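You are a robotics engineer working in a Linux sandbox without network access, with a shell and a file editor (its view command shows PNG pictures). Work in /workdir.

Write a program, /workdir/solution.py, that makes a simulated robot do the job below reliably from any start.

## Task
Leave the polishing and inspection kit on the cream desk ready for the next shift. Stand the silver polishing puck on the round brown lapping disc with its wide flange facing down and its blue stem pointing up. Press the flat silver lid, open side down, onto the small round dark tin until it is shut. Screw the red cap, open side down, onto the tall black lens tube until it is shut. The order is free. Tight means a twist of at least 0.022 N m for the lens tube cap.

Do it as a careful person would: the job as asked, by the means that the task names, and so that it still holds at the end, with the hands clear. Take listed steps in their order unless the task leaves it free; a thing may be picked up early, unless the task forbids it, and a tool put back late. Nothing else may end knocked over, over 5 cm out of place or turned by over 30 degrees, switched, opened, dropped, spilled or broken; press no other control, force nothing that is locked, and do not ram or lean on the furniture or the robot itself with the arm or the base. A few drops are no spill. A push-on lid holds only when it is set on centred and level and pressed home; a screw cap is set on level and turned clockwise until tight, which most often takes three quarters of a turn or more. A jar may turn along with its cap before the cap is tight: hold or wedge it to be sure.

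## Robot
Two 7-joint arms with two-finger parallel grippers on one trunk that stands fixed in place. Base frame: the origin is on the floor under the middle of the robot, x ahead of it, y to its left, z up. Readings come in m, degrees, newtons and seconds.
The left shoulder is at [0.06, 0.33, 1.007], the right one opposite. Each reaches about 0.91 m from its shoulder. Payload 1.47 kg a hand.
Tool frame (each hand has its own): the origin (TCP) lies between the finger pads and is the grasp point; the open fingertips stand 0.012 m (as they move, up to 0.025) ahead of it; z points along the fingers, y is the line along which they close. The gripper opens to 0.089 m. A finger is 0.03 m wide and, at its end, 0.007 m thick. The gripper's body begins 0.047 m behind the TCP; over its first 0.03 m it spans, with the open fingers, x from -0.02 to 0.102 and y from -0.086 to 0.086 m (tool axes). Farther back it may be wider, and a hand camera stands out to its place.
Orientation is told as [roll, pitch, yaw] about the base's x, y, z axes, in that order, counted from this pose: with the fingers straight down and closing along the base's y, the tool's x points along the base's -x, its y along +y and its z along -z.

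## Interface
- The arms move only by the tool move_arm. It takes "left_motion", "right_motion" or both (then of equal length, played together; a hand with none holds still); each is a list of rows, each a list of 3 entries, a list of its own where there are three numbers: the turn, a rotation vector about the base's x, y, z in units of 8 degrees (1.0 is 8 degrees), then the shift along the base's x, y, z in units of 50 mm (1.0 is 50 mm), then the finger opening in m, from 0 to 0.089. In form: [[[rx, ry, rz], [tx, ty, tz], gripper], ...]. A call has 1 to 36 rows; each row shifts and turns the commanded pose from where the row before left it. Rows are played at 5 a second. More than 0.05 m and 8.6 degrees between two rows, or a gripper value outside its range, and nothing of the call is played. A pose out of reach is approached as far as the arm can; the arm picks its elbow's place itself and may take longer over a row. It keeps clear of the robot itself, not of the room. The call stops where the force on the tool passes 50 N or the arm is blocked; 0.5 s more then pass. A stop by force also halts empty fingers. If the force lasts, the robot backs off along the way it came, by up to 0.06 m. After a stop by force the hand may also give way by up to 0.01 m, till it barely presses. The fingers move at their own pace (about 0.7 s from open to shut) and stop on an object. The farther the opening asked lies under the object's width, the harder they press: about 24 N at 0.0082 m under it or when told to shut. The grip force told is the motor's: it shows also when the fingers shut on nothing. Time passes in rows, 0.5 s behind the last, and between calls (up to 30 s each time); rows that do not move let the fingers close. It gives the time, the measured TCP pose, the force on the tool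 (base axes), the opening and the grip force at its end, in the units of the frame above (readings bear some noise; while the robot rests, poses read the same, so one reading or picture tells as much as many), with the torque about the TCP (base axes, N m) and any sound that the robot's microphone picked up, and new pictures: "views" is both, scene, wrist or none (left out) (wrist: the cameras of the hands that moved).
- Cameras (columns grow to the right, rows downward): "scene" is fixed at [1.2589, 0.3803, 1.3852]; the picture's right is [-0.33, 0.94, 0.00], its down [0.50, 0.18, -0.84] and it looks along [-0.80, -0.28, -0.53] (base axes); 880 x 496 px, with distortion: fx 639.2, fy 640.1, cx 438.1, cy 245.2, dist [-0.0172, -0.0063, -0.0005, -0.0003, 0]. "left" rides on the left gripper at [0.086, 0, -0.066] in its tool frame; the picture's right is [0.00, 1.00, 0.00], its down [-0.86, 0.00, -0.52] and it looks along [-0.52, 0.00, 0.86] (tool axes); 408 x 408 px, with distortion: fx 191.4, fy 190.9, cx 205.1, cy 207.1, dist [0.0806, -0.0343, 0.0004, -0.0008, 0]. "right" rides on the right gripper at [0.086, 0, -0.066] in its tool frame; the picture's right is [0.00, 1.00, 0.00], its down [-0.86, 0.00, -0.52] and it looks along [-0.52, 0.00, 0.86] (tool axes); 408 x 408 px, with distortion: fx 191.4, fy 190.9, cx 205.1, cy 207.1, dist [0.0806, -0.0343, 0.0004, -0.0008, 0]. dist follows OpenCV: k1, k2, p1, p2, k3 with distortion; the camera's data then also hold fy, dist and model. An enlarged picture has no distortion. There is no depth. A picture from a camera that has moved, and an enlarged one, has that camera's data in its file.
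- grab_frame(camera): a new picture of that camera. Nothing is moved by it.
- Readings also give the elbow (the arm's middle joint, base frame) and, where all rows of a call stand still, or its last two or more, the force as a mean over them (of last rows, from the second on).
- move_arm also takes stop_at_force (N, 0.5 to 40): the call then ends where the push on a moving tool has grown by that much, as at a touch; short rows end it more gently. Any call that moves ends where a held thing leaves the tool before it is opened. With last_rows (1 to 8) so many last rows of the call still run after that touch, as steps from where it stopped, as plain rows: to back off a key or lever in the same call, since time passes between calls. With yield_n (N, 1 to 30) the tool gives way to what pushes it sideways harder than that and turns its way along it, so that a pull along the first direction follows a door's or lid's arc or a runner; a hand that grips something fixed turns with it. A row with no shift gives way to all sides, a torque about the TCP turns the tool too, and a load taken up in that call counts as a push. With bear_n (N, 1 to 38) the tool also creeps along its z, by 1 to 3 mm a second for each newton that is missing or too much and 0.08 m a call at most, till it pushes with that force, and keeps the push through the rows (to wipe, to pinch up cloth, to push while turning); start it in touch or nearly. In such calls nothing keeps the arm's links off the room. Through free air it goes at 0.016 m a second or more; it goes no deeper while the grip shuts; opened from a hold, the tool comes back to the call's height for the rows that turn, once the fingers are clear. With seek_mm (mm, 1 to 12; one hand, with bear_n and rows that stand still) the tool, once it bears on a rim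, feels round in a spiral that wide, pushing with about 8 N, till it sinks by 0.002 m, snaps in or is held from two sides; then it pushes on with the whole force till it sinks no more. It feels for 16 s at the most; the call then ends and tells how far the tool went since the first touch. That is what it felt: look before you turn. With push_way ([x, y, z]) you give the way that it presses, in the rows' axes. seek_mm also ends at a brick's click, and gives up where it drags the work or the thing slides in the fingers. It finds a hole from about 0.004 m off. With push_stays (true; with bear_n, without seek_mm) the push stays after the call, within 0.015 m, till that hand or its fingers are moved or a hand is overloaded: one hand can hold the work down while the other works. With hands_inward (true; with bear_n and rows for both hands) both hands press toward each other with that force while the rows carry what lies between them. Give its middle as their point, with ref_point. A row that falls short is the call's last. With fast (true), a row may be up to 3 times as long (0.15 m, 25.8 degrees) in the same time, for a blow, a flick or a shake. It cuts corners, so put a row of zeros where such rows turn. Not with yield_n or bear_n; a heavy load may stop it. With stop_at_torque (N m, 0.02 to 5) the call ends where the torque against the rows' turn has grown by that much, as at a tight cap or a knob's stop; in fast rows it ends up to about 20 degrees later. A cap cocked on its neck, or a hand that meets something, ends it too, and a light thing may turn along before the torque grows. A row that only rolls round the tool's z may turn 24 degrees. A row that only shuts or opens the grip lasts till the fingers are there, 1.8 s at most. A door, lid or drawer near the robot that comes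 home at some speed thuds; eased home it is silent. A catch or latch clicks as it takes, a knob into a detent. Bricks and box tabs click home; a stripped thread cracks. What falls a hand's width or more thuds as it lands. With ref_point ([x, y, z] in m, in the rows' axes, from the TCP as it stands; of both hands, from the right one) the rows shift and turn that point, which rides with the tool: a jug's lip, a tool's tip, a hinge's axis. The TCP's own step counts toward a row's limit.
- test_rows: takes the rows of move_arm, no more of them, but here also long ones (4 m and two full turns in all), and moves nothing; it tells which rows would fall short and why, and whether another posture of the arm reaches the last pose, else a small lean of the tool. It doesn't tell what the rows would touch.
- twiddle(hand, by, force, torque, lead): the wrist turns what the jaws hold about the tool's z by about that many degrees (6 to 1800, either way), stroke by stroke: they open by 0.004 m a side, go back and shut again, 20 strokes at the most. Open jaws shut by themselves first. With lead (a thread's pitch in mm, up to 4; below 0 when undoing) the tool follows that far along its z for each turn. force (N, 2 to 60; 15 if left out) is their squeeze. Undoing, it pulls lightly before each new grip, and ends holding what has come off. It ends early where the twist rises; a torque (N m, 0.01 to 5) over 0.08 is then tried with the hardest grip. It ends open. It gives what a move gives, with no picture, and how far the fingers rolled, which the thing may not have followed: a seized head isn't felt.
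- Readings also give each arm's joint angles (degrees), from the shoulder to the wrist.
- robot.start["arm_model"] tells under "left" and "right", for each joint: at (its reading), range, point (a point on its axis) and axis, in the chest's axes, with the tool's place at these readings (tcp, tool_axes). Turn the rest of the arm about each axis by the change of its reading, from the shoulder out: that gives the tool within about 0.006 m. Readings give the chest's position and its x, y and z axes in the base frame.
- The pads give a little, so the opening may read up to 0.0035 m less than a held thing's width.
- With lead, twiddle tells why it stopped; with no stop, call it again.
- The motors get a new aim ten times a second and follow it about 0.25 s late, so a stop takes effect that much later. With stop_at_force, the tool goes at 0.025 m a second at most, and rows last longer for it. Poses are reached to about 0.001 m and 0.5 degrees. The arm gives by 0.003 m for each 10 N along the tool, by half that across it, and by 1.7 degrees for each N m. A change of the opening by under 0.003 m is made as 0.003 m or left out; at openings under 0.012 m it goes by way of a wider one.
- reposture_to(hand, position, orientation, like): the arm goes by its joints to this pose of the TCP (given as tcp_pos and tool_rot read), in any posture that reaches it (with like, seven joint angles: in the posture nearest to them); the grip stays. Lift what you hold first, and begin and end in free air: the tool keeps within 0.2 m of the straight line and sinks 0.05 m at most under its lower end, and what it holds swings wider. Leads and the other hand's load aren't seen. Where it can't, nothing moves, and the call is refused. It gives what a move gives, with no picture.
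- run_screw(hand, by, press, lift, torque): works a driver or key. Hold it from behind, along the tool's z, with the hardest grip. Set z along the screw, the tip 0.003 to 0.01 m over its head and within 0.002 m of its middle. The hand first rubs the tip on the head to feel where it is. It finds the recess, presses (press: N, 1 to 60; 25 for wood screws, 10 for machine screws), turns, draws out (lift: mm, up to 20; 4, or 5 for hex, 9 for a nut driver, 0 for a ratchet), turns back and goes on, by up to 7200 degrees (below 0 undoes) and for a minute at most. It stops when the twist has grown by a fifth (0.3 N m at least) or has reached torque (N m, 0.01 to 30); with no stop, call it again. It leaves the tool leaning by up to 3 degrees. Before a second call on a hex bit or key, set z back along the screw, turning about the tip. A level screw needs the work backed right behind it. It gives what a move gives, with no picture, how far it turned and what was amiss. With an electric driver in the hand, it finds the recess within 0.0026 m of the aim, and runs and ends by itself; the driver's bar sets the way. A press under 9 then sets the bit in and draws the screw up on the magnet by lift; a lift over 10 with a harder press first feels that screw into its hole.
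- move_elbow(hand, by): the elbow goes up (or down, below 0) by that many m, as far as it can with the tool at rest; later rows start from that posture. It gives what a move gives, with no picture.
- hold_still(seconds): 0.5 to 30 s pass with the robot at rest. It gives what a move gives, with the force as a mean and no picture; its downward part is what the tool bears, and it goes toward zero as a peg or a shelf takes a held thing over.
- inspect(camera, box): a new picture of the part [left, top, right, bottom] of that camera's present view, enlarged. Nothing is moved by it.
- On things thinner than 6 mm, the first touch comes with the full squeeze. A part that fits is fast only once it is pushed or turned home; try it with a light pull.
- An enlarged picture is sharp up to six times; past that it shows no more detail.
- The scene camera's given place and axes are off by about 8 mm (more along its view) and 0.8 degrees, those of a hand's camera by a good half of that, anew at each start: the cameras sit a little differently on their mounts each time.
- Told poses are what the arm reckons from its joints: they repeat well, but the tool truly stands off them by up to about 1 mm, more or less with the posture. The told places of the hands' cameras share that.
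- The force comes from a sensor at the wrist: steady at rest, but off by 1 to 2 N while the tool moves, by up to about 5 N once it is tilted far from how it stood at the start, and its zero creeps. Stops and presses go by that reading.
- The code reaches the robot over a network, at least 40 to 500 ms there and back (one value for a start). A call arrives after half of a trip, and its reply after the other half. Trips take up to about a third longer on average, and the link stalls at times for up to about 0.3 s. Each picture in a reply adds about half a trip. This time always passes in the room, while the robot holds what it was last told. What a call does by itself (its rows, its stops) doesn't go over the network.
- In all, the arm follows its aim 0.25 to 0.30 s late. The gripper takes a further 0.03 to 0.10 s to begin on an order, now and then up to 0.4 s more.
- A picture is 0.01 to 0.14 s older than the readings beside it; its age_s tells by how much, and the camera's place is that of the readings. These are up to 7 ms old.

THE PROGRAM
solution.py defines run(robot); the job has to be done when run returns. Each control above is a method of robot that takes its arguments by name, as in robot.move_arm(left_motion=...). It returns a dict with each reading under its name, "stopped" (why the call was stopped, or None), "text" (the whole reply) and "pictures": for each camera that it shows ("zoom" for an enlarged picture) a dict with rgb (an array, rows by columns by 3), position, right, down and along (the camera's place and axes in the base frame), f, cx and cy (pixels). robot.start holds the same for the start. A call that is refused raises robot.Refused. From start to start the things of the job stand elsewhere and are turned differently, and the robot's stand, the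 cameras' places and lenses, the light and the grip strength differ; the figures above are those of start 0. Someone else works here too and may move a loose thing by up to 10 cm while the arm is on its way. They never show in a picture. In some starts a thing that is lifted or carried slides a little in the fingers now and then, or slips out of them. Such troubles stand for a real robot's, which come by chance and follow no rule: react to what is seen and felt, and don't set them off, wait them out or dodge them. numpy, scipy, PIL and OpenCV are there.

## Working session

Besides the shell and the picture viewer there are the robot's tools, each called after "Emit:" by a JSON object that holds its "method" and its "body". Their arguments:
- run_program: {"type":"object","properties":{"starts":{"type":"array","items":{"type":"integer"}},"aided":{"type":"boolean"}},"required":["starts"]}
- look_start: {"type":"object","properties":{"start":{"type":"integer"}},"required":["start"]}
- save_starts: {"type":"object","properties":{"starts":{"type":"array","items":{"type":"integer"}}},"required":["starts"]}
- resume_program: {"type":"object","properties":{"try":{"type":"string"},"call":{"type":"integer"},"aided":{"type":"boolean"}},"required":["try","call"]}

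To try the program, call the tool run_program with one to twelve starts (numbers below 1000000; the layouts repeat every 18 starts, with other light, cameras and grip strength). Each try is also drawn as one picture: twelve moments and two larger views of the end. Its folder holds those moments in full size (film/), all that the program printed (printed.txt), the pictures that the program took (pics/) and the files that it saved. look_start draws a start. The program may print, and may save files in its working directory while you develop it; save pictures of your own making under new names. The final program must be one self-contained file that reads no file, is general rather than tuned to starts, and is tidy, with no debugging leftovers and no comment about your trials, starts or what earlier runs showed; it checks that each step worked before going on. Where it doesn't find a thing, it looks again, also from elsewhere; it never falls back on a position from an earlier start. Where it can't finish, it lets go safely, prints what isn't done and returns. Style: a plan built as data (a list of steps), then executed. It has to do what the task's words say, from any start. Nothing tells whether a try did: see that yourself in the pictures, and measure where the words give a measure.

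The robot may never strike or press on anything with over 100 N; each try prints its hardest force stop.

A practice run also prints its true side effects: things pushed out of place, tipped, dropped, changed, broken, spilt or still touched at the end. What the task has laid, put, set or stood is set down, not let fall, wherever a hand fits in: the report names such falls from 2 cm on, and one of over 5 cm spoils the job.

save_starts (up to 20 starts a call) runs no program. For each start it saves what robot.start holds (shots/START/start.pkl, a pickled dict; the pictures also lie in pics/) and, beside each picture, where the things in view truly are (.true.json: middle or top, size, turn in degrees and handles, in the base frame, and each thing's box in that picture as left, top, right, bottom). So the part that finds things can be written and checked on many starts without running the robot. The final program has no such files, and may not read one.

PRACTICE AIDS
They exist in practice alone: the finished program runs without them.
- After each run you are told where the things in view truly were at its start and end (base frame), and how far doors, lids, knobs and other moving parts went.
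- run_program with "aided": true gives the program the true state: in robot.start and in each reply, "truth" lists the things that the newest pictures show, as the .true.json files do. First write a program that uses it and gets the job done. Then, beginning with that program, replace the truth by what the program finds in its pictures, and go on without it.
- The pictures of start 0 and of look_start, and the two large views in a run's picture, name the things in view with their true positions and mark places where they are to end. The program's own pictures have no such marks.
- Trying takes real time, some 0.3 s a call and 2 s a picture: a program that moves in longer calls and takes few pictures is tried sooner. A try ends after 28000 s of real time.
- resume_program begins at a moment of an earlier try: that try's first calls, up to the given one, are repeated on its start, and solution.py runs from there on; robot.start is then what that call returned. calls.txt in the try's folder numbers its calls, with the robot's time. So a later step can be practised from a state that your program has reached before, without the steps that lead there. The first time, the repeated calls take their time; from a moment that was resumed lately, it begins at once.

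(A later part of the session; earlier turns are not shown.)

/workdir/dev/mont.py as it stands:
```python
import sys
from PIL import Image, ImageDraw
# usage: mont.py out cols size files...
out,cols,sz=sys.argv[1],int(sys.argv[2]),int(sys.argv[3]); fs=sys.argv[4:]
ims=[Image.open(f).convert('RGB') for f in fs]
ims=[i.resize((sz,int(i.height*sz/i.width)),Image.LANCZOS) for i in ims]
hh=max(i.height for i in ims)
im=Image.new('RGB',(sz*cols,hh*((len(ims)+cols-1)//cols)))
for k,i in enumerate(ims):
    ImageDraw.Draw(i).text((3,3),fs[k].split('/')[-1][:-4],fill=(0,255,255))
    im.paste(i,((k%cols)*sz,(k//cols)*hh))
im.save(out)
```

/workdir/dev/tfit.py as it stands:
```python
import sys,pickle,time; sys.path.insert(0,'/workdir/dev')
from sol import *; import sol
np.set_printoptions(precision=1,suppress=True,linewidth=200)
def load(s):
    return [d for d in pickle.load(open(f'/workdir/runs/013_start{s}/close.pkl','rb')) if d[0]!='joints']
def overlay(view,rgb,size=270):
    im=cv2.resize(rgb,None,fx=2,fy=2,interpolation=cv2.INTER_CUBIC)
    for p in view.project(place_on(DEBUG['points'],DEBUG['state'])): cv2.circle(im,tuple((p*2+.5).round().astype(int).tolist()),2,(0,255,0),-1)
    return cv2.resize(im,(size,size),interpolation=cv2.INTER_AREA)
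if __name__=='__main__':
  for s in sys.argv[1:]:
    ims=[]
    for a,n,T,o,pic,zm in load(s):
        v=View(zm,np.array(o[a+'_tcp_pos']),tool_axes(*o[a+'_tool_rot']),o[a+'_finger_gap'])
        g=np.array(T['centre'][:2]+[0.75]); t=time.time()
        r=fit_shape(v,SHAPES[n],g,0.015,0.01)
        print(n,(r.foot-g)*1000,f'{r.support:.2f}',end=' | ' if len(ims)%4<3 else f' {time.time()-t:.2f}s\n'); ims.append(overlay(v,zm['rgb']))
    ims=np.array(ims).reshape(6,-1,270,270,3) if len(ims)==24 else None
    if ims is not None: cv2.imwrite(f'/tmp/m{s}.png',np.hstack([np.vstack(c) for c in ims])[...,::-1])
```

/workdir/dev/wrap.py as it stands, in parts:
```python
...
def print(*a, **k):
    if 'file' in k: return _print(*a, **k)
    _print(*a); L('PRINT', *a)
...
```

```bash
cd /workdir && cat src/10_head.py src/20_view.py; cat dev/truth.py
```

```text
"""Leaves the polishing and inspection kit ready: puck on the disc, tin shut, lens tube capped.

The hand cameras survey the desk, which gives the places of the six things and a map of what
else stands there. Each step of PLAN then picks a hand and a grip that reach and stay clear,
measures again from close by before every contact, and checks its own result.
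Lengths are in metres and angles in degrees, in the robot's base frame unless said otherwise.
"""
import itertools
from dataclasses import dataclass

import cv2
import numpy as np
from scipy import ndimage
from scipy.optimize import least_squares
from scipy.spatial import cKDTree
from scipy.spatial.transform import Rotation


@dataclass(frozen=True)
class Step:
    """Take `thing`, set it on `onto`, and end with the Job method named by `finish`."""
    words: str
    thing: str
    onto: str
    finish: str


PLAN = [
    Step("press the lid onto the tin", "lid", "tin", "press"),
    Step("screw the cap onto the lens tube", "cap", "tube", "screw"),
    Step("stand the puck on the lapping disc", "puck", "disc", "leave"),
]


@dataclass(frozen=True)
class Shape:
    """A round thing: cylinders (radius, foot, top), edges that show (radius, height), the radius
    of an open mouth, and the share of its edges that a picture has to bear out."""
    solids: tuple
    rings: tuple
    mouth: float = 0.0
    support: float = 0.7

    @property
    def radius(self):
        return max(solid[0] for solid in self.solids)

    @property
    def height(self):
        return max(solid[2] for solid in self.solids)


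SHAPES = {
    "puck": Shape(((0.0207, 0.0, 0.0079), (0.0073, 0.0079, 0.0432)), ((0.0207, 0.0079), (0.007, 0.0432))),
    "disc": Shape(((0.0605, 0.0, 0.004),), ((0.0607, 0.0), (0.0605, 0.004)), support=0.55),
    "lid": Shape(((0.0199, 0.0, 0.005),), ((0.0199, 0.005),)),
    "tin": Shape(((0.01985, 0.001, 0.016),),
                 ((0.01985, 0.001), (0.01985, 0.016), (0.0173, 0.016), (0.0162, 0.0104)), mouth=0.0171),
    "cap": Shape(((0.0175, 0.0012, 0.01115),), ((0.01765, 0.0012), (0.0175, 0.01115))),
    "tube": Shape(((0.0149, 0.0, 0.1),), ((0.0149, 0.0), (0.01495, 0.1), (0.01235, 0.1))),
}


@dataclass(frozen=True)
class Grip:
    """How a thing is held: its width, the opening to approach with, the fingertips' height over
    its foot, how high its foot comes to rest over its target, and the tilts the tool may have."""
    width: float
    opening: float
    tips: float
    seat: float
    tilts: tuple

    @property
    def feels_desk(self):
        """Whether the tips go so low that the desk has to be found by touch."""
        return self.tips < 0.005

    def offset(self, tilt):
        """The held thing's foot in the tool frame; tilted fingers hold it near their low corner."""
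        aside, sin, cos = np.clip(tilt / 1000, -0.008, 0.008), np.sin(np.radians(tilt)), np.cos(np.radians(tilt))
        below = self.tips + (0.016 - abs(aside)) * abs(sin)
        return np.array([-aside - below * sin, 0, tip_ahead(self.width) + below * cos])


GRIPS = {
    "lid": Grip(0.0408, 0.054, 0.0006, 0.001, (0, 5, -5, 10, 15)),
    "cap": Grip(0.0348, 0.048, 0.002, 0.002, (0, 6, -6, 12, 18, 25)),
    "puck": Grip(0.0145, 0.032, 0.014, 0.0, (0, 10, 20, 30, 40, 48)),
}

UP = np.array([0.0, 0.0, 1.0])
TOOL_DOWN = np.diag([-1.0, 1.0, -1.0])
SIDES = {"left": 1, "right": -1}
ROUNDS = 6          # tries for each step
PARK = 25           # bearing from the shoulder, outward, at which an idle hand waits
HOVER = 0.06        # height over a grip from which a thing is measured
TRANSIT = 0.16      # height of an empty hand's TCP over the desk while it travels
MARGIN = 0.012      # room that a travelling hand keeps
BEAR = 12           # newtons on the cap while it is turned

# The hand behind the palm, as (low corner, high corner) in the tool frame: housing, its side box,
# the wrist, the camera and its bracket.
HAND_BOXES = np.array([
    ((-0.033, -0.052, -0.15), (0.037, 0.052, -0.08)),
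    ((-0.056, -0.018, -0.119), (-0.03, 0.018, -0.083)),
    ((-0.04, -0.053, -0.29), (0.04, 0.04, -0.12)),
    ((0.072, -0.024, -0.1), (0.11, 0.024, -0.064)),
    ((0.03, -0.024, -0.125), (0.09, 0.024, -0.088)),
])

# Swing of the heading, tilt, and where the thing's top lies in the tool frame.
CALIBRATION_VIEWS = (
    (0, 25, (0.02, 0.0, 0.22)),
    (-80, 0, (0.0, 0.0, 0.15)),
    (-40, 25, (0.07, -0.05, 0.15)),
    (0, 0, (0.0, 0.0, 0.08)),
    (40, 0, (0.05, 0.06, 0.15)),
    (80, 0, (0.0, 0.0, 0.15)),
)


class Trouble(Exception):
    """Something did not go as expected; the step has to look again and start over."""


class Missing(Trouble):
    """A thing is not to be seen where it was expected."""

    def __init__(self, name):
        super().__init__(f"the {name} is not where it was expected")
        self.name = name


# ----------------------------------------------------------------------------------- geometry
# A pose is (x, y, z, heading, tilt): the TCP, the direction in which the camera stands out from
# the fingers, and how far the fingers lean from straight down toward that direction.

def ramp(value, low, high):
    return np.clip((value - low) / (high - low), 0, 1)


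def turn(vector):
    """The rotation matrix of a rotation vector given in degrees."""
    return Rotation.from_rotvec(vector, degrees=True).as_matrix()


def tool_axes(roll, pitch, yaw):
    return Rotation.from_euler("xyz", [roll, pitch, yaw], degrees=True).as_matrix() @ TOOL_DOWN


def axes_of(pose):
    return tool_axes(0, pose[4], pose[3] + 180)


def heading_way(heading):
    return np.array([np.cos(np.radians(heading)), np.sin(np.radians(heading)), 0.0])


def pose_for(point, offset, heading, tilt):
    """The pose that brings a point of the tool frame, `offset`, to `point`."""
    return np.r_[point - tool_axes(0, tilt, heading + 180) @ offset, heading, tilt]


def shifted(pose, shift):
    return np.r_[pose[:3] + shift, pose[3:]]


def at_height(pose, z):
    return np.r_[pose[:2], z, pose[3:]]


def between(start, goal, pace):
    """Poses from start (left out) to goal, at most `pace` and 7.5 degrees apart."""
    count = max(np.linalg.norm((goal - start)[:3]) / pace, np.linalg.norm((goal - start)[3:]) / 7.5)
    return list(np.linspace(start, goal, int(count) + 2)[1:])


def surface_points(shape, grown=0.0):
    """Points on the walls of a thing that stands at the origin."""
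    ring = np.array([heading_way(angle) for angle in range(0, 360, 15)])
    return np.vstack([(radius + grown) * ring + z * UP for radius, foot, top in shape.solids
                      for z in np.linspace(foot, top, int((top - foot) / 0.01) + 2)])


def tip_ahead(gap):
    """How far the fingertips stand ahead of the TCP; they swing on links of 55 mm."""
    return np.sqrt(0.055 ** 2 - (gap / 2 - 0.009) ** 2) - 0.03


def finger_boxes(gap):
    """Fingers, their links and the palm as (low corner, high corner) boxes in the tool frame."""
    tip, half = tip_ahead(gap), gap / 2
    knuckle = np.array([half + 0.014, tip - 0.039])
    corner = np.array([np.interp(gap, [0, 0.06, 0.089], v)
                       for v in ([0.053, 0.078, 0.087], [-0.036, -0.052, -0.064])])
    spans = [(half, half + 0.007, tip - 0.04, tip), (half, half + 0.0135, -0.047, tip - 0.0095)]
    for a, b in itertools.pairwise(np.linspace(knuckle, corner, 5)):
        spans.append((half, b[0], min(-0.047, b[1] - 0.022), a[1]))
    boxes = [((-0.016, y0, z0), (0.016, y1, z1)) for y0, y1, z0, z1 in spans]
    boxes += [((-0.016, -y1, z0), (0.016, -y0, z1)) for y0, y1, z0, z1 in spans]
    return np.array(boxes + [((-0.023, -0.052, -0.08), (0.031, 0.052, -0.047))])


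# ---------------------------------------------------------------------------------- pictures

class View:
    """An undistorted picture with its camera, and a mask of what the hand does not cover."""

    def __init__(self, picture, hand):
        rgb, f = picture["rgb"], picture["f"]
        self.K = np.array([[f, 0, picture["cx"]], [0, picture.get("fy", f), picture["cy"]], [0, 0, 1.0]])
        free = np.full(rgb.shape[:2], 255, np.uint8)
        if "dist" in picture:
            rgb, free = (cv2.undistort(a, self.K, np.array(picture["dist"], float)) for a in (rgb, free))
        self.log, self.free = np.log(rgb.astype(np.float32) + 20), free == 255
        u, _, vt = np.linalg.svd([picture["right"], picture["down"], picture["along"]])
        self.R, self.origin = u @ vt, np.array(picture["position"], float)
        if hand.mount is not None:
            self.origin = self.origin + self.R.T @ hand.mount[:3]
            self.R = turn(hand.mount[3:]).T @ self.R
        margin = 0.007 if hand.mount is None else 0.0012
        for low, high in finger_boxes(hand.gap):
            corners = np.array(list(itertools.product(*zip(low - margin, high + margin))))
            self.cover(hand.tcp + corners @ hand.axes.T)

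    def cover(self, points):
        """Masks out what a convex body with these corners hides."""
        pixels = self.project(points[(points - self.origin) @ self.R[2] > 0.005])
        self.free = cv2.fillConvexPoly(self.free.astype(np.uint8), cv2.convexHull(pixels.astype(np.int32)), 0) > 0

    def project(self, points):
        q = (np.asarray(points) - self.origin) @ (self.K @ self.R).T
        return q[..., :2] / np.maximum(q[..., 2:], 1e-4)

    def slopes(self, blur):
        """The colour slopes along columns and rows, scaled so that a sharp edge reads its full step."""
        blur = max(blur, 0.8)
        smooth = cv2.GaussianBlur(self.log, (0, 0), blur) * np.float32(np.hypot(blur, 1) * 2.5 / 8)
        return cv2.Sobel(smooth, -1, 1, 0), cv2.Sobel(smooth, -1, 0, 1)

    def plane(self, z):
        """The homography from (x, y) on the level plane at height z into the picture."""
        x0, y0, z0 = self.origin
        return self.K @ self.R @ np.array([[1, 0, -x0], [0, 1, -y0], [0, 0, z - z0]])

    def on_plane(self, pixels, z):
        rays = np.c_[pixels, np.ones(len(pixels))] @ np.linalg.inv(self.K @ self.R).T
        return self.origin + rays * ((z - self.origin[2]) / rays[:, 2])[:, None]


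def edge_cloud(views):
    """The edges in pictures from one moving camera, as points in space (a sweep of level planes)."""
    features = []
    for view in views:
        log = cv2.GaussianBlur(view.log, (0, 0), 0.8)
        log = log - np.median(log[:len(log) // 2].reshape(-1, 3), 0)
        grey = log.mean(2)
        feature = np.dstack([grey, 2 * (log[..., 0] - log[..., 2]),
                             cv2.Sobel(grey, -1, 1, 0) / 2, cv2.Sobel(grey, -1, 0, 1) / 2])
        feature[~ndimage.binary_erosion(view.free, iterations=2)] = 9
        features.append(feature)
    eye = np.mean([view.origin[2] for view in views])
    heights = eye - 1 / np.linspace(1 / 0.68, 1 / 0.14, 200)
    patch = np.array(list(itertools.product((-2, 0, 2), repeat=2)))
    clouds = []
    for view, feature in zip(views, features):
        slopes = (feature[..., 2:] * 1000).astype(np.int16)
        edges = cv2.Canny(slopes[..., 0].copy(), slopes[..., 1].copy(), 50, 90, L2gradient=True)
        pixels = np.argwhere((edges > 0) & ndimage.binary_erosion(view.free, iterations=6))[:, ::-1]
        pixels = pixels[(view.on_plane(pixels, heights[0])[:, 0] > 0.38) & (pixels.sum(1) % 2 == 0)]
        patches = pixels[:, None] + patch
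        own = feature[patches[..., 1], patches[..., 0]]
        near = np.argsort([np.linalg.norm(v.origin - view.origin) for v in views])[1:5]
        cost = np.zeros((len(heights), len(near), len(pixels)), np.float32)
        for (k, z), (n, j) in itertools.product(enumerate(heights), enumerate(near)):
            there = cv2.perspectiveTransform(patches.astype(np.float32),
                                             views[j].plane(z) @ np.linalg.inv(view.plane(z)))
            other = cv2.remap(features[j], there, None, cv2.INTER_LINEAR, borderValue=(9, 9, 9, 9))
            cost[k, n] = np.minimum(cv2.absdiff(other, own), 0.5).reshape(len(pixels), -1).mean(1)
        cost = np.sort(cost, 1)[:, :2].mean(1)
        best = cost.argmin(0)
        rival = np.where(abs(np.arange(len(heights))[:, None] - best) > 5, cost, 9).min(0)
        sure = (cost.min(0) < 0.75 * rival) & (best > 0) & (best < len(heights) - 1)
        clouds.append(view.on_plane(pixels[sure], heights[best[sure]]))
    trees = [cKDTree(cloud) for cloud in clouds]
    return np.vstack([cloud[sum(tree.query(cloud)[0] < 0.006 for tree in trees) >= 2] for cloud in clouds])


def commonest_level(cloud):
    """The height at which most edges lie, which is about that of the desk."""
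    levels = np.arange(cloud[:, 2].min(), cloud[:, 2].max(), 0.001)
    counts = np.array([np.sum(abs(cloud[:, 2] - z) < 0.005) for z in levels])
    return float(levels[counts.argmax()]) - 0.003


class TopView:
    """Top views of the desk, merged from several pictures, in which the things are searched."""
    CELL = 0.002
    CORNER = np.array([0.4, -0.76])
    SIZE = (310, 700)

    def __init__(self, views, desk):
        self.views, self.desk, self.levels = views, desk, {}
        self.cream = []
        for view in views:
            top = self._warp(view, 0.0)[::4, ::4].reshape(-1, 3)
            top = top[~np.isnan(top[:, 0])]
            pale = top[(top[:, 0] - top[:, 2] < 0.9) & (top[:, 0] - top[:, 1] < 0.35)]
            pale = pale if len(pale) else view.log.reshape(-1, 3)
            self.cream.append(np.median(pale[pale[:, 1] >= np.percentile(pale[:, 1], 30)], 0))

    def _warp(self, view, height):
        cells = np.array([[0, self.CELL, self.CORNER[0]], [self.CELL, 0, self.CORNER[1]], [0, 0, 1]])
        matrix = view.plane(self.desk + height) @ cells
        log = np.where(view.free[..., None], view.log, np.nan).astype(np.float32)
        top = cv2.warpPerspective(log, matrix, self.SIZE[::-1], borderValue=(np.nan,) * 3,
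                                  flags=cv2.INTER_LINEAR | cv2.WARP_INVERSE_MAP)
        rows, columns = np.ogrid[:self.SIZE[0], :self.SIZE[1]]
        top[matrix[2, 0] * columns + matrix[2, 1] * rows + matrix[2, 2] < 0.02] = np.nan
        return top

    def colours(self, height):
        """Lightness, redness and blueness against the desk's cream, on a plane above the desk."""
        if height not in self.levels:
            tops = np.sort([self._warp(v, height) - c for v, c in zip(self.views, self.cream)], 0)
            count = (~np.isnan(tops)).sum(0, keepdims=True)
            middle = sum(np.take_along_axis(tops, np.maximum(count - k, 0) // 2, 0)[0] for k in (0, 1)) / 2
            red, green, blue = np.nan_to_num(middle).transpose(2, 0, 1)
            self.levels[height] = ((red + green + blue) / 3, red - green, blue - (red + green) / 2)
        return self.levels[height]

    def _sectors(self, image, inner, outer, count=8):
        """The means of an image over the sectors of a ring round each cell."""
        reach = int(outer / self.CELL) + 1
        x, y = np.mgrid[-reach:reach + 1, -reach:reach + 1] * self.CELL
        ring = (np.hypot(x, y) >= inner) & (np.hypot(x, y) <= outer)
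        sector = (np.arctan2(y, x) / (2 * np.pi) * count).round() % count
        kernels = [(ring & (sector == k)).astype(np.float32) for k in range(count)]
        return np.array([cv2.filter2D(image.astype(np.float32), -1, k / k.sum()) for k in kernels])

    def _spot(self, image, inside, outside, spare=1):
        """By how much a round patch outdoes its surroundings in all but `spare` directions."""
        return np.sort(self._sectors(image, *inside) - self._sectors(image, *outside), 0)[spare]

    def score(self, name):
        """About 1 where the thing stands, about 0 elsewhere."""
        def core(image, radius):
            return self._sectors(image, 0, radius, 1)[0]

        light, red, blue = self.colours(0.005)
        stem = self._spot(ramp(self.colours(0.038)[2], 0.2, 0.55), (0.001, 0.005), (0.013, 0.019), 2)
        if name == "cap":
            score = self._spot(ramp(self.colours(0.012)[1], 0.45, 0.75), (0.004, 0.014), (0.022, 0.028))
        elif name == "disc":
            brown = ramp(red, 0.12, 0.24) * ramp(-red, -0.8, -0.65) * ramp(blue, -0.5, -0.35)
            score = self._spot(brown, (0.035, 0.056), (0.064, 0.074), 2)
        elif name == "tube":
            dark = [ramp(-self.colours(height)[0], 0.7, 1.1) for height in (0.1, 0.05, 0.005)]
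            top = self._spot(dark[0], (0.003, 0.012), (0.019, 0.024), 3)
            score = np.minimum.reduce([top, core(dark[1], 0.009), core(dark[2], 0.009)])
        elif name == "tin":
            light = self.colours(0.012)[0]
            outer = self._spot(light, (0.026, 0.031), (0.016, 0.021), 2)
            inner = self._spot(light, (0.002, 0.009), (0.016, 0.021), 1)
            wall = self._sectors(light, 0.016, 0.021, 1)[0]
            score = ramp(np.minimum(outer, inner), 0, 0.3) * ramp(wall, -1.3, -1.0)
        elif name == "puck":
            score = ramp(stem, 0, 0.7) * ramp(self._spot(blue, (0.01, 0.018), (0.025, 0.031), 2), -0.03, 0.08)
        else:
            score = ramp(self._spot(np.minimum(blue, 0.12), (0.006, 0.016), (0.024, 0.03), 1), 0, 0.1)
            score *= ramp(core(light, 0.016), -1.1, -0.8) * ramp(-ndimage.maximum_filter(stem, 15), -0.4, -0.2)
            score *= ramp(-self._sectors(blue, 0.0, 0.03, 1)[0], -0.25, -0.15)
            score *= ramp(-self._sectors(blue, 0.004, 0.019).max(0), -0.6, -0.45)
        light, red, blue = self.colours(0.005)
        cream = ramp(light, -0.7, -0.4) * ramp(-abs(red), -0.2, -0.1) * ramp(-abs(blue), -0.3, -0.15)
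        around = self._sectors(cream, SHAPES[name].radius + 0.006, SHAPES[name].radius + 0.02, 1)[0]
        return cv2.GaussianBlur(score * ramp(around, 0.3, 0.7), (0, 0), 1.0)

    def find(self, name, doubts):
        """The score and the foot of a thing's likeliest place; doubted places count for less."""
        cells = self.CORNER + np.indices(self.SIZE).transpose(1, 2, 0) * self.CELL
        score = self.score(name) * ramp(-cells[..., 0], -1.0, -0.85)
        for place in doubts:
            score[np.linalg.norm(cells - place[:2], axis=2) < 0.02] *= 0.7
        best = np.unravel_index(score.argmax(), score.shape)
        patches, _ = ndimage.label(score >= 0.85 * score[best])
        return float(score[best]), np.append(cells[patches == patches[best]].mean(0), self.desk)
import json,numpy as np
NAMES={'puck':'polishing puck','disc':'lapping disc','tin':'gel tin','lid':'gel tin lid','tube':'extra long lens tube','cap':'lens tube cap'}
def truth(s):
    T={}
    for c in ['scene','left','right']:
        for t in json.load(open(f'/workdir/shots/{s%18}/pics/000_{c}.true.json'))['things']: T[t['name']]=t
    return {k:np.array(T[n]['centre'][:2]+[0.75]) for k,n in NAMES.items()}
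```

```bash
cd /workdir && nproc && free -g && ls runs/014_start13 | head -80 && python dev/mont.py /tmp/m.png 4 380 runs/014_start13/fit{13_lid,16_cap,17_cap,21_puck,22_puck,27_lid,28_lid,34_lid,38_puck,44_puck,45_puck,29_lid}.jpg
```

```text
2
               total        used        free      shared  buff/cache   available
Mem:               3           0           3           0           0           3
Swap:              0           0           0
calls.txt
digest1.pkl
digest10.pkl
digest11.pkl
digest12.pkl
digest13.pkl
digest2.pkl
digest3.pkl
digest4.pkl
digest5.pkl
digest6.pkl
digest7.pkl
digest8.pkl
digest9.pkl
film
film.png
fit01.pkl
fit01_tin.jpg
fit02.pkl
fit02_tin.jpg
fit03.pkl
fit03_tin.jpg
fit04.pkl
fit04_tin.jpg
fit05.pkl
fit05_tin.jpg
fit06.pkl
fit06_tin.jpg
fit07.pkl
fit07_cap.jpg
fit08.pkl
fit08_cap.jpg
fit09.pkl
fit09_cap.jpg
fit10.pkl
fit10_cap.jpg
fit11.pkl
fit11_cap.jpg
fit12.pkl
fit12_cap.jpg
fit13.pkl
fit13_lid.jpg
fit14.pkl
fit14_cap.jpg
fit15.pkl
fit15_tube.jpg
fit16.pkl
fit16_cap.jpg
fit17.pkl
fit17_cap.jpg
fit18.pkl
fit18_cap.jpg
fit19.pkl
fit19_puck.jpg
fit20.pkl
fit20_disc.jpg
fit21.pkl
fit21_puck.jpg
fit22.pkl
fit22_puck.jpg
fit23.pkl
fit23_lid.jpg
fit24.pkl
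fit24_puck.jpg
fit25.pkl
fit25_lid.jpg
fit26.pkl
fit26_tin.jpg
fit27.pkl
fit27_lid.jpg
fit28.pkl
fit28_lid.jpg
fit29.pkl
fit29_lid.jpg
fit30.pkl
fit30_puck.jpg
fit31.pkl
fit31_disc.jpg
fit32.pkl
fit32_puck.jpg
```

```bash
cd /workdir && ls -la /tmp/m.png; python dev/mont.py /tmp/m.png 4 380 runs/014_start13/fit{13_lid,16_cap,17_cap,21_puck,22_puck,27_lid,28_lid,34_lid,38_puck,44_puck,45_puck,29_lid}.jpg
```

```text
-rw-r--r-- 1 agent agent 2057818 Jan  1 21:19 /tmp/m.png
```

View /tmp/m.png

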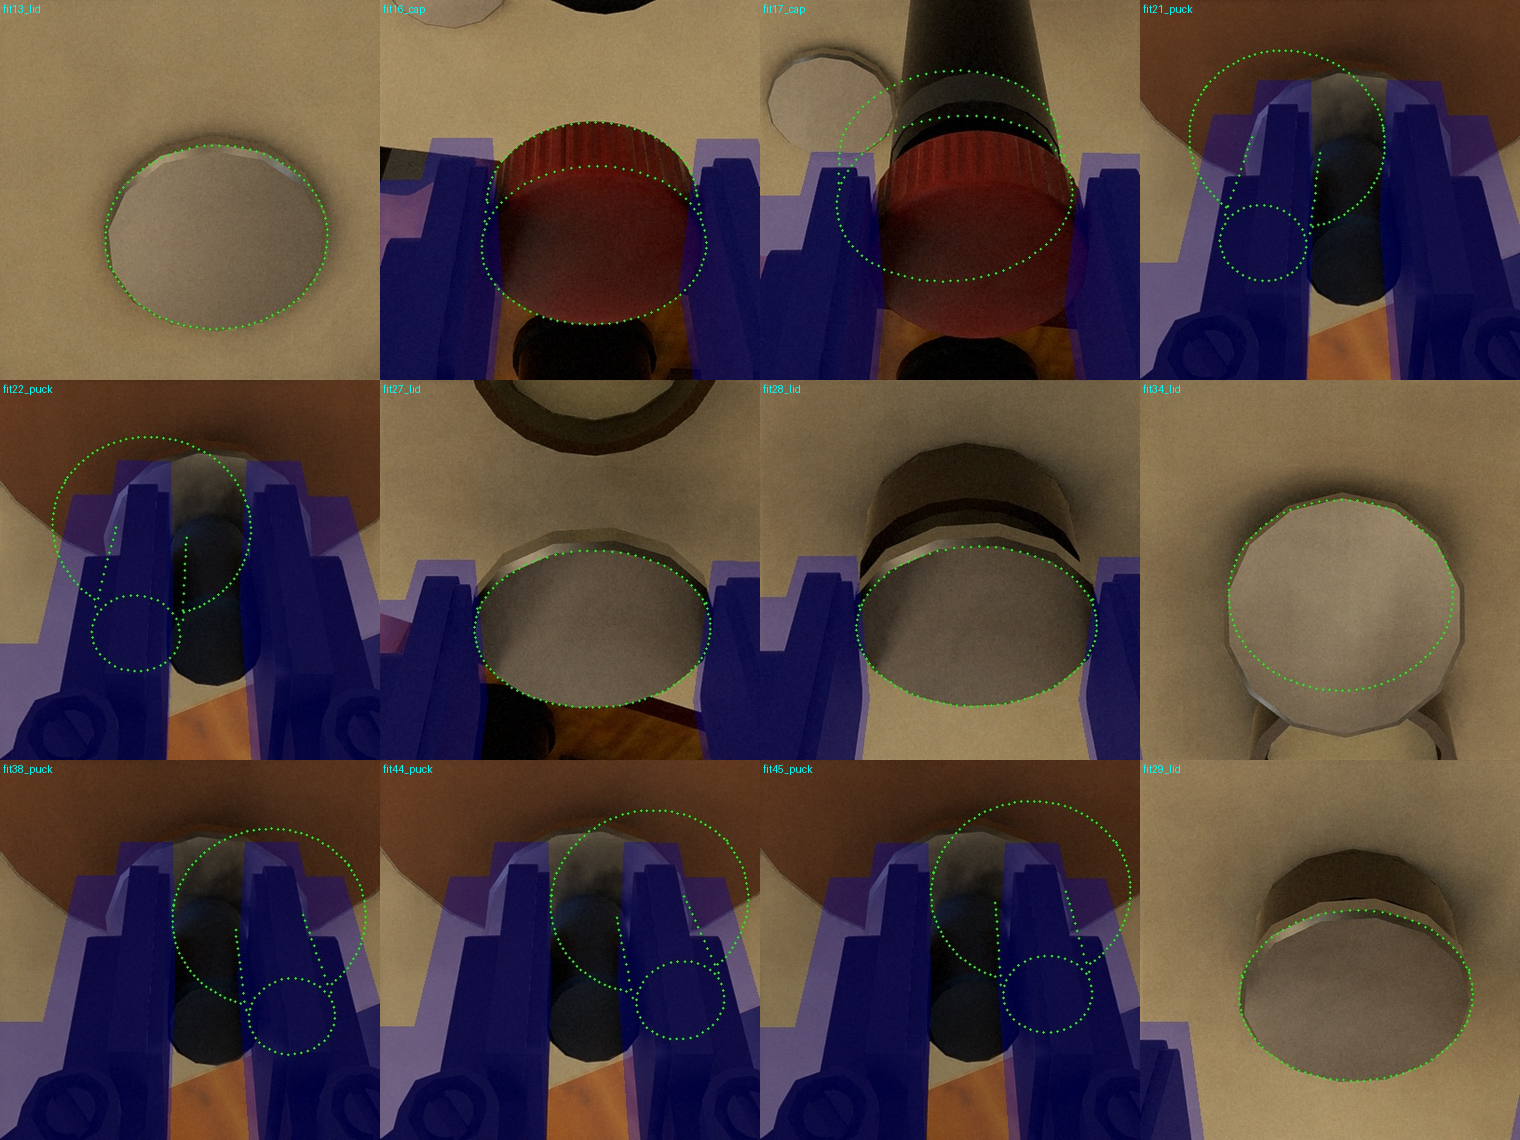

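```bash
cd /workdir && grep -n "settle" runs/014_start13/log.txt | cut -c1-110 | sed -n 1,26p; echo; grep -n "FIT 4[2345]" runs/014_start13/log.txt | cut -c1-160; n=$(grep -n "FIT 42" runs/014_start13/log.txt | cut -d: -f1); sed -n "$n,$((n+22))p" runs/014_start13/log.txt | cut -c1-190
```

```text
227:165 268s r move<settle<pick 1 [570.9 -386.9 777.5] [0.0 0.0 174.0] F [0.2 -0.2 0.0] Tz 0.01 g 48.3 j3/7 1 
230:166 268s r move<settle<pick 1 [571.3 -386.8 777.8] [0.0 0.0 174.0] F [0.3 -0.1 -0.2] Tz 0.02 g 48.3 j3/7 1
233:167 269s r move<settle<pick 1 [571.2 -386.8 777.8] [0.0 0.0 174.0] F [0.1 -0.2 -0.2] Tz 0.01 g 48.3 j3/7 1
236:168 270s r move<settle<pick 1 [571.1 -385.2 777.6] [0.0 0.0 174.1] F [0.2 -0.2 -0.1] Tz 0.03 g 48.3 j3/7 1
272:176 279s r move<settle<set_on 1 [630.4 -247.3 888.4] [0.0 -3.4 -171.3] F [0.3 -0.2 0.0] Tz 0.01 g 34.4 j3/
277:177 280s r move<settle<set_on 1 [630.7 -247.2 888.5] [0.0 -3.4 -171.3] F [0.3 -0.2 -0.1] Tz 0.01 g 34.4 j3
282:178 280s r move<settle<set_on 1 [631.5 -248.0 887.4] [0.0 -3.4 -171.3] F [0.2 0.1 0.0] Tz 0.01 g 34.4 j3/7
287:179 281s r move<settle<set_on 1 [630.6 -247.1 888.5] [0.0 -3.4 -171.3] F [0.1 -0.1 0.0] Tz 0.01 g 34.4 j3/
352:195 309s l move<settle<pick 1 [769.1 36.0 792.8] [0.1 20.0 157.6] F [0.0 0.8 -0.2] Tz -0.04 g 31.9 j3/7 3 
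357:196 310s l move<settle<pick 1 [768.8 34.6 793.1] [0.0 19.7 158.0] F [0.3 0.4 0.2] Tz -0.02 g 31.9 j3/7 2 2
362:197 311s l move<settle<pick 1 [768.7 35.5 792.7] [0.0 19.8 157.9] F [0.2 0.5 -0.1] Tz -0.03 g 31.9 j3/7 2 
367:198 312s l move<settle<pick 1 [769.1 35.3 792.9] [0.2 20.2 157.4] F [0.4 0.4 -0.2] Tz -0.03 g 31.9 j3/7 3 
515:298 477s l move<settle<pick 1 [770.4 35.3 794.8] [0.1 20.3 157.4] F [-0.7 0.7 -0.1] Tz -0.02 g 31.9 j3/7 -
520:299 478s l move<settle<pick 1 [769.6 34.2 793.3] [0.0 19.8 157.8] F [0.0 0.8 -0.2] Tz -0.03 g 31.9 j3/7 -2
525:300 479s l move<settle<pick 1 [770.9 35.8 793.1] [0.0 19.8 157.3] F [-0.1 0.7 0.0] Tz -0.04 g 31.9 j3/7 -2
530:301 480s l move<settle<pick 1 [769.6 35.4 793.4] [0.1 20.2 157.4] F [-0.1 0.5 -0.5] Tz -0.02 g 31.9 j3/7 -
601:350 563s r move<settle<pick 1 [581.0 -207.4 776.8] [-0.1 -5.0 -56.6] F [0.1 0.6 0.3] Tz 0.02 g 54.0 j3/7 1
606:351 564s r move<settle<pick 1 [581.9 -208.4 776.6] [-0.1 -5.1 -56.6] F [0.0 0.6 0.2] Tz 0.02 g 54.0 j3/7 0
611:352 565s r move<settle<pick 1 [581.3 -207.8 777.7] [0.4 -4.9 -56.7] F [0.2 0.5 0.5] Tz 0.01 g 54.0 j3/7 1 
616:353 565s r move<settle<pick 1 [581.0 -207.6 776.8] [-0.1 -5.1 -56.1] F [0.1 0.9 0.1] Tz 0.02 g 54.0 j3/7 1
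642:361 574s r move<settle<set_on 1 [594.5 -72.1 797.6] [-0.1 -4.9 -154.1] F [0.0 0.4 0.0] Tz 0.02 g 41.6 j3/7
645:362 575s r move<settle<set_on 1 [593.7 -72.7 797.9] [-0.1 -4.9 -154.1] F [0.1 0.3 0.3] Tz 0.01 g 41.6 j3/7
648:363 576s r move<settle<set_on 1 [592.7 -72.3 797.8] [-0.3 -4.4 -154.1] F [-0.2 0.2 0.1] Tz 0.01 g 41.6 j3/
651:364 577s r move<settle<set_on 1 [594.3 -72.0 797.7] [0.4 -4.7 -154.1] F [-0.4 0.2 -0.1] Tz 0.03 g 41.6 j3/
666:369 582s r move<settle<take_off 1 [599.1 -70.5 814.4] [-0.1 -4.9 -154.6] F [-0.2 -0.1 0.4] Tz 0.02 g 54.4 
669:370 583s r move<settle<take_off 1 [598.6 -70.4 813.0] [0.1 -4.8 -154.4] F [-0.1 0.5 0.0] Tz 0.03 g 54.4 j3

1013:   FIT 42 puck [760.57 -25.48 751.03] d [1.84 -0.57 1.09] lean [-0.0 0.0] sup 0.91 true [0.761, -0.026] 0.75 0
1056:   FIT 43 disc [590.32 89.25 751.58] d [-1.68 -0.75 1.64] lean [0.0 0.0] sup 0.95 true [0.591, 0.089] 0.75 0
1059:   FIT 44 puck [548.78 94.75 767.28] d [-0.58 -14.44 -1.15] lean [-2.8 -0.7] sup 0.51 true [0.551, 0.108] 0.768 0
1062:   FIT 45 puck [550.81 93.31 767.12] d [1.45 -15.87 -1.31] lean [-3.0 3.2] sup 0.52 true [0.551, 0.108] 0.767 0
   FIT 42 puck [760.57 -25.48 751.03] d [1.84 -0.57 1.09] lean [-0.0 0.0] sup 0.91 true [0.761, -0.026] 0.75 0
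   TRUTH moved parts box [0.672, -0.598, 0.8] [0.76, -0.187, 0.775]
   TRUTH moved tied patch cord [0.918, -0.251, 0.755] [0.918, -0.051, 0.755]
   TRUTH moved tied patch cord [0.918, -0.051, 0.755] [0.918, -0.251, 0.755]
   TRUTH moved parts box [0.76, -0.187, 0.775] [0.672, -0.598, 0.8]
618 987s l move<pick<perform 1 [760.4 -24.3 854.2] [0.1 20.1 133.1] F [-0.1 0.4 0.5] Tz -0.01 g 31.9 j3/7 4 -25 
   TRUTH moved parts box [0.672, -0.598, 0.8] [0.76, -0.187, 0.775]
   TRUTH moved tied patch cord [0.918, -0.251, 0.755] [0.918, -0.051, 0.755]
   TRUTH moved tied patch cord [0.918, -0.051, 0.755] [0.918, -0.251, 0.755]
   TRUTH moved parts box [0.76, -0.187, 0.775] [0.672, -0.598, 0.8]
619 990s l move<pick<perform 12 5 [759.8 -24.3 797.2] [0.1 20.1 133.1] F [0.0 0.3 0.5] Tz -0.02 g 31.9 j3/7 5 -25 
   TRUTH moved parts box [0.672, -0.598, 0.8] [0.76, -0.187, 0.775]
   TRUTH moved tied patch cord [0.918, -0.251, 0.755] [0.918, -0.051, 0.755]
   TRUTH moved tied patch cord [0.918, -0.051, 0.755] [0.918, -0.251, 0.755]
   TRUTH moved parts box [0.76, -0.187, 0.775] [0.672, -0.598, 0.8]
620 991s l move<settle<pick 1 [760.2 -24.6 794.6] [0.2 19.6 133.1] F [0.1 0.6 0.2] Tz -0.03 g 31.9 j3/7 5 -25 
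   TRUTH moved parts box [0.672, -0.598, 0.8] [0.76, -0.187, 0.775]
   TRUTH moved tied patch cord [0.918, -0.251, 0.755] [0.918, -0.051, 0.755]
   TRUTH moved tied patch cord [0.918, -0.051, 0.755] [0.918, -0.251, 0.755]
   TRUTH moved parts box [0.76, -0.187, 0.775] [0.672, -0.598, 0.8]
621 991s l move<settle<pick 1 [759.5 -25.1 793.5] [0.1 20.2 133.1] F [-0.4 0.6 0.7] Tz -0.01 g 31.9 j3/7 5 -25 
   TRUTH moved parts box [0.672, -0.598, 0.8] [0.76, -0.187, 0.775]
   TRUTH moved tied patch cord [0.918, -0.251, 0.755] [0.918, -0.051, 0.755]
```

```bash
cd /workdir && python - <<'E'
import pickle,cv2,numpy as np
ims=[]
for k in (13,27,16,21):
    v,name,guess,a=pickle.load(open(f'runs/014_start13/fit{k:02d}.pkl','rb'))
    im=v['log'].astype(np.float32); im=(255*(im/np.percentile(im,99.5)).clip(0,1)**0.6).astype(np.uint8)
    print(k,im.shape,v['K'][0,0])
    ims.append(cv2.resize(im,(760,760),interpolation=cv2.INTER_AREA))
cv2.imwrite('/tmp/m.png',np.vstack([np.hstack(ims[:2]),np.hstack(ims[2:])])[...,::-1])
E
```

```text
13 (408, 408, 3) 932.3
27 (408, 408, 3) 728.4
16 (408, 408, 3) 769.9
21 (408, 408, 3) 727.9
```

View /tmp/m.png

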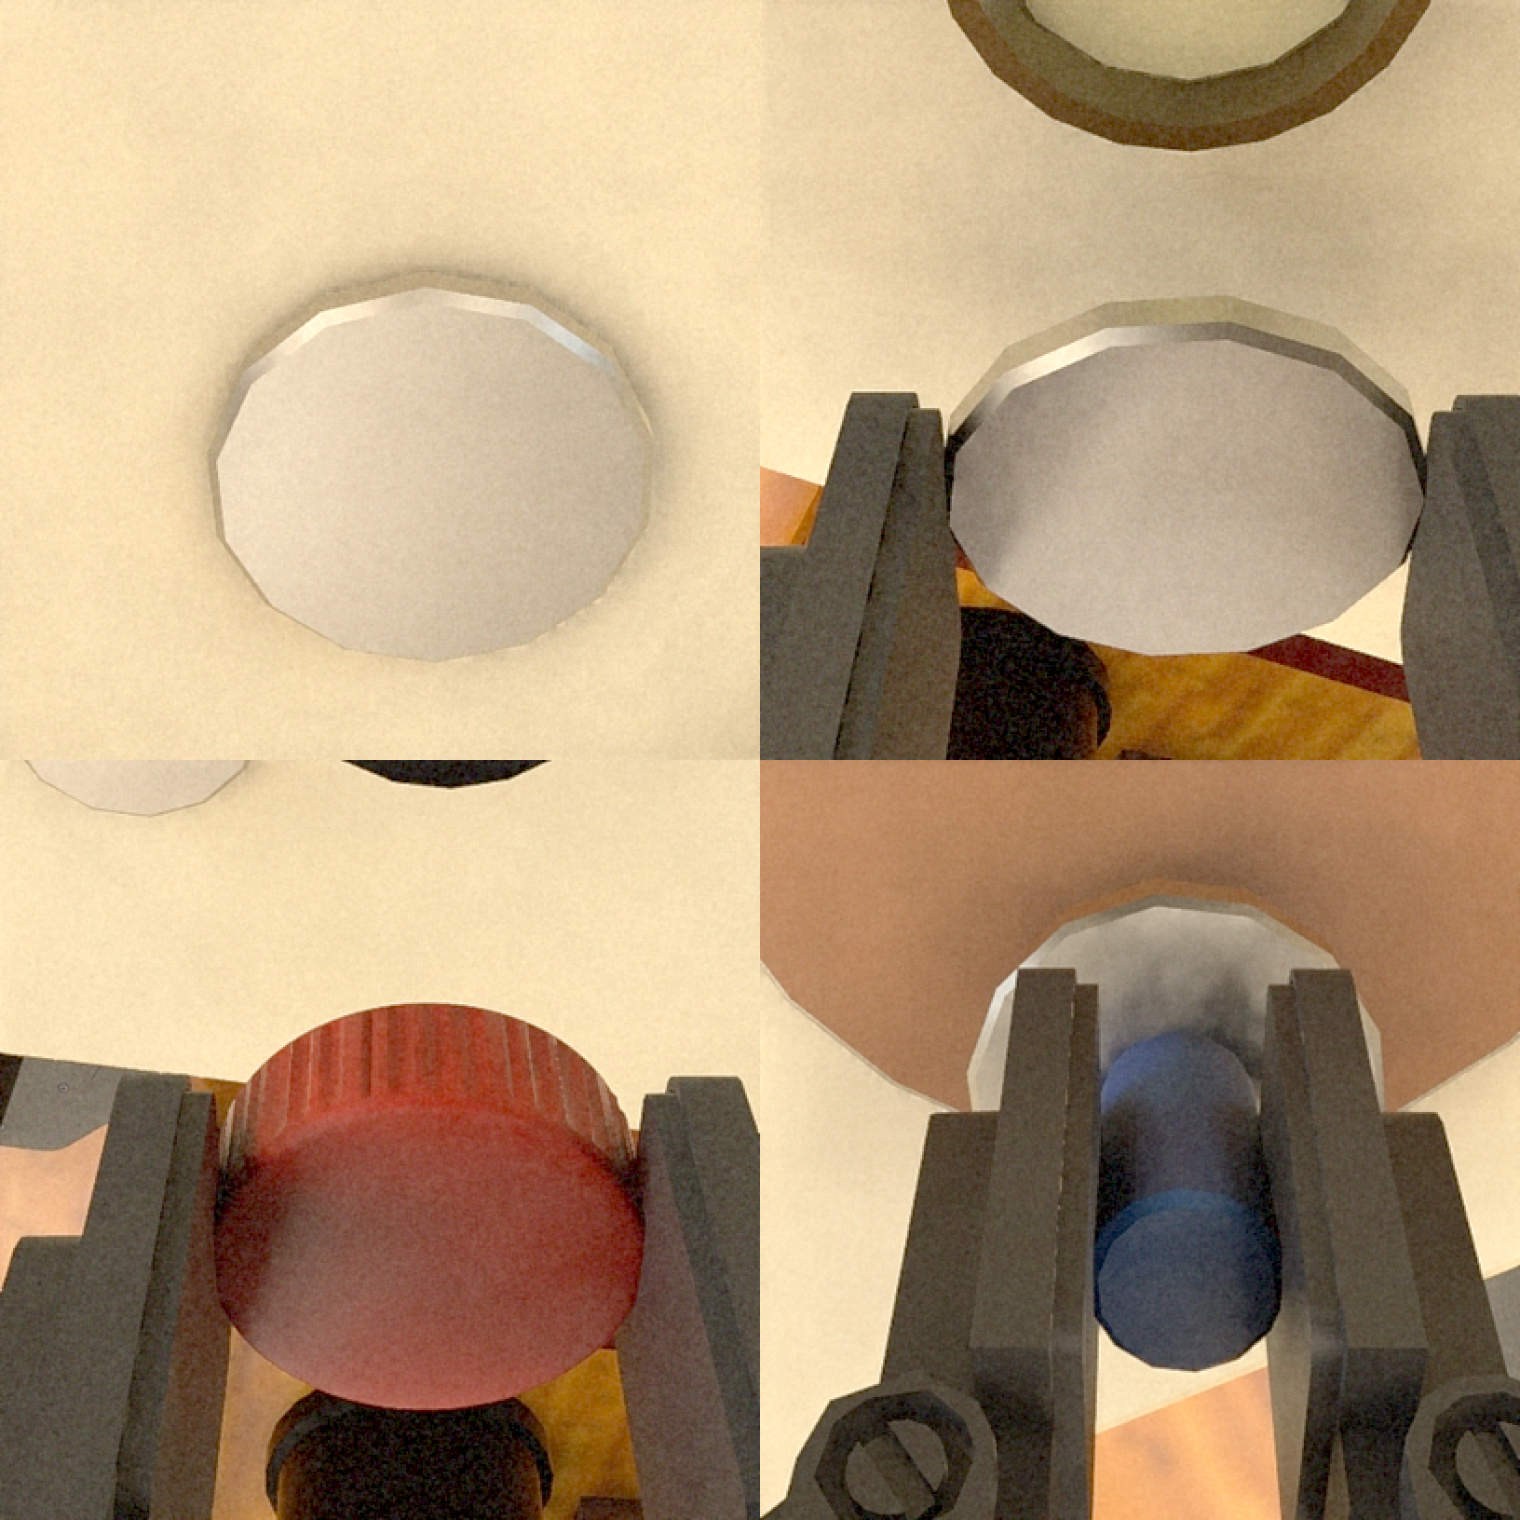

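```bash
cd /workdir && cat dev/tfit2.py dev/dims.py; python - <<'E'
import pickle
d=pickle.load(open('/tmp/cal2.pkl','rb')); print(type(d), list(d)[:10] if hasattr(d,'__iter__') else d)
k=list(d)[0]; print(d[k])
c=pickle.load(open('runs/013_start4/close.pkl','rb')); print(len(c), type(c[0]), [type(x) for x in c[0]]); print([(x[0],x[1]) for x in c]); print(c[0][2], c[0][3].keys())
E
```

```text
import sys; sys.path.insert(0,'/workdir/dev')
from tfit import *
cal=pickle.load(open('/tmp/cal2.pkl','rb')); D=[d for s in(4,5,12,16) for h in('left','right') for d in load(s) if d[0]==h]
rng=np.random.default_rng(0); E={}; ims=[]
for d,(s,m,g) in zip(D,cal):
    a,n,T,o,pic,zm=d
    v=View(zm,np.array(o[a+'_tcp_pos']),tool_axes(*o[a+'_tool_rot']),o[a+'_finger_gap'],m)
    for k in range(3):
        r=fit_shape(v,SHAPES[n],g+rng.normal(size=3)*[0.004,0.004,float(sys.argv[1])],0.015,float(sys.argv[1]))
        e=(r.foot-g)*1000; E.setdefault(n,[]).append([*e,r.support])
        if (abs(e).max()>1.5 or r.support<0.6) and len(ims)<24: ims.append(overlay(v,zm['rgb'])); cv2.putText(ims[-1],f'{s} {e} {r.support:.2f}',(2,12),0,0.45,(0,255,255))
for n,e in E.items():
    e=np.array(e); print(n,'mean',e.mean(0).round(2).tolist(),'sd',e.std(0).round(2).tolist(),'max',abs(e).max(0).round(2).tolist(),'minsup',e[:,3].min().round(2))
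while len(ims)%6 or not ims: ims.append(np.zeros((270,270,3),np.uint8))
cv2.imwrite('/tmp/m.png',np.vstack([np.hstack(ims[i:i+6]) for i in range(0,len(ims),6)])[...,::-1])
import sys; sys.path.insert(0,'/workdir/dev')
from tfit import *
def mk(d,mount=None):
    a,n,T,o,pic,zm=d
    return View(zm,np.array(o[a+'_tcp_pos']),tool_axes(*o[a+'_tool_rot']),o[a+'_finger_gap'],mount)
ALL=[]
for s in (4,5,12,16):
  for h in('left','right'):
    D=[d for d in load(s) if d[0]==h]
    keys=sorted({(d[1],*d[2]['centre'][:2]) for d in D})
    mount=np.zeros(6); off=np.zeros((len(keys),2))
    for it in range(3):
        obs=[]
        for d in D:
            k=keys.index((d[1],*d[2]['centre'][:2])); g=np.array([*(d[2]['centre'][:2]+off[k]),0.75]); v=mk(d,mount)
            r=fit_shape(v,SHAPES[d[1]],g,0.015 if it==0 else 0.003,0.01 if it==0 else 0.002)
            hh={'puck':0.043}.get(d[1],SHAPES[d[1]].height)*UP
            if r.support>0.5: obs.append((mk(d),k,g-np.append(off[k],0)+hh,(r.foot+hh-v.origin)@v.R.T))
        def res(x):
            out=[]
            for v,k,p,c in obs:
                q=(p+np.append(x[6+2*k:8+2*k],0)-v.origin-v.R.T@x[:3])@(turn(x[3:6]).T@v.R).T
                out.append((q[:2]-c[:2]/c[2]*q[2])*1000)
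            return np.r_[np.concatenate(out),x[6:]*300,x[:3]*30,x[3:6]*0.3]
        x=least_squares(res,np.r_[mount,off.ravel()],loss='cauchy',f_scale=0.3,x_scale='jac').x; mount=x[:6]; off=x[6:].reshape(-1,2)
    print(s,h,mount[:3]*1000,np.round(mount[3:],2).tolist(),'res',np.median(abs(res(x)[:2*len(obs)])).round(2),abs(res(x)).max().round(2),len(obs),abs(off).max()*1000)
    for d in D: ALL.append((s,d,mount,np.array([*(d[2]['centre'][:2]+off[keys.index((d[1],*d[2]['centre'][:2]))]),0.75])))
pickle.dump([(s,m,g) for s,d,m,g in ALL],open('/tmp/cal.pkl','wb'))
<class 'list'> [(4, array([ 6.13199538e-05, -4.26209699e-03,  2.11442039e-03, -4.92101259e-01,
       -1.59135407e-01, -1.37185900e-01]), array([0.71648174, 0.12555793, 0.75      ])), (4, array([ 6.13199538e-05, -4.26209699e-03,  2.11442039e-03, -4.92101259e-01,
       -1.59135407e-01, -1.37185900e-01]), array([0.71648174, 0.12555793, 0.75      ])), (4, array([ 6.13199538e-05, -4.26209699e-03,  2.11442039e-03, -4.92101259e-01,
       -1.59135407e-01, -1.37185900e-01]), array([0.71648174, 0.12555793, 0.75      ])), (4, array([ 6.13199538e-05, -4.26209699e-03,  2.11442039e-03, -4.92101259e-01,
       -1.59135407e-01, -1.37185900e-01]), array([0.78300508, 0.13908314, 0.75      ])), (4, array([ 6.13199538e-05, -4.26209699e-03,  2.11442039e-03, -4.92101259e-01,
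       -1.59135407e-01, -1.37185900e-01]), array([0.58843316, 0.08158118, 0.75      ])), (4, array([ 6.13199538e-05, -4.26209699e-03,  2.11442039e-03, -4.92101259e-01,
       -1.59135407e-01, -1.37185900e-01]), array([0.58843316, 0.08158118, 0.75      ])), (4, array([ 6.13199538e-05, -4.26209699e-03,  2.11442039e-03, -4.92101259e-01,
       -1.59135407e-01, -1.37185900e-01]), array([0.58843316, 0.08158118, 0.75      ])), (4, array([ 6.13199538e-05, -4.26209699e-03,  2.11442039e-03, -4.92101259e-01,
       -1.59135407e-01, -1.37185900e-01]), array([0.58843316, 0.08158118, 0.75      ])), (4, array([-0.00074957, -0.00145481,  0.00550629, -0.69867294, -0.01426355,
       -0.24562058]), array([ 0.63862232, -0.04986272,  0.75      ])), (4, array([-0.00074957, -0.00145481,  0.00550629, -0.69867294, -0.01426355,
       -0.24562058]), array([ 0.63862232, -0.04986272,  0.75      ]))]Traceback (most recent call last):
  File "<stdin>", line 3, in <module>
TypeError: list indices must be integers or slices, not tuple
```

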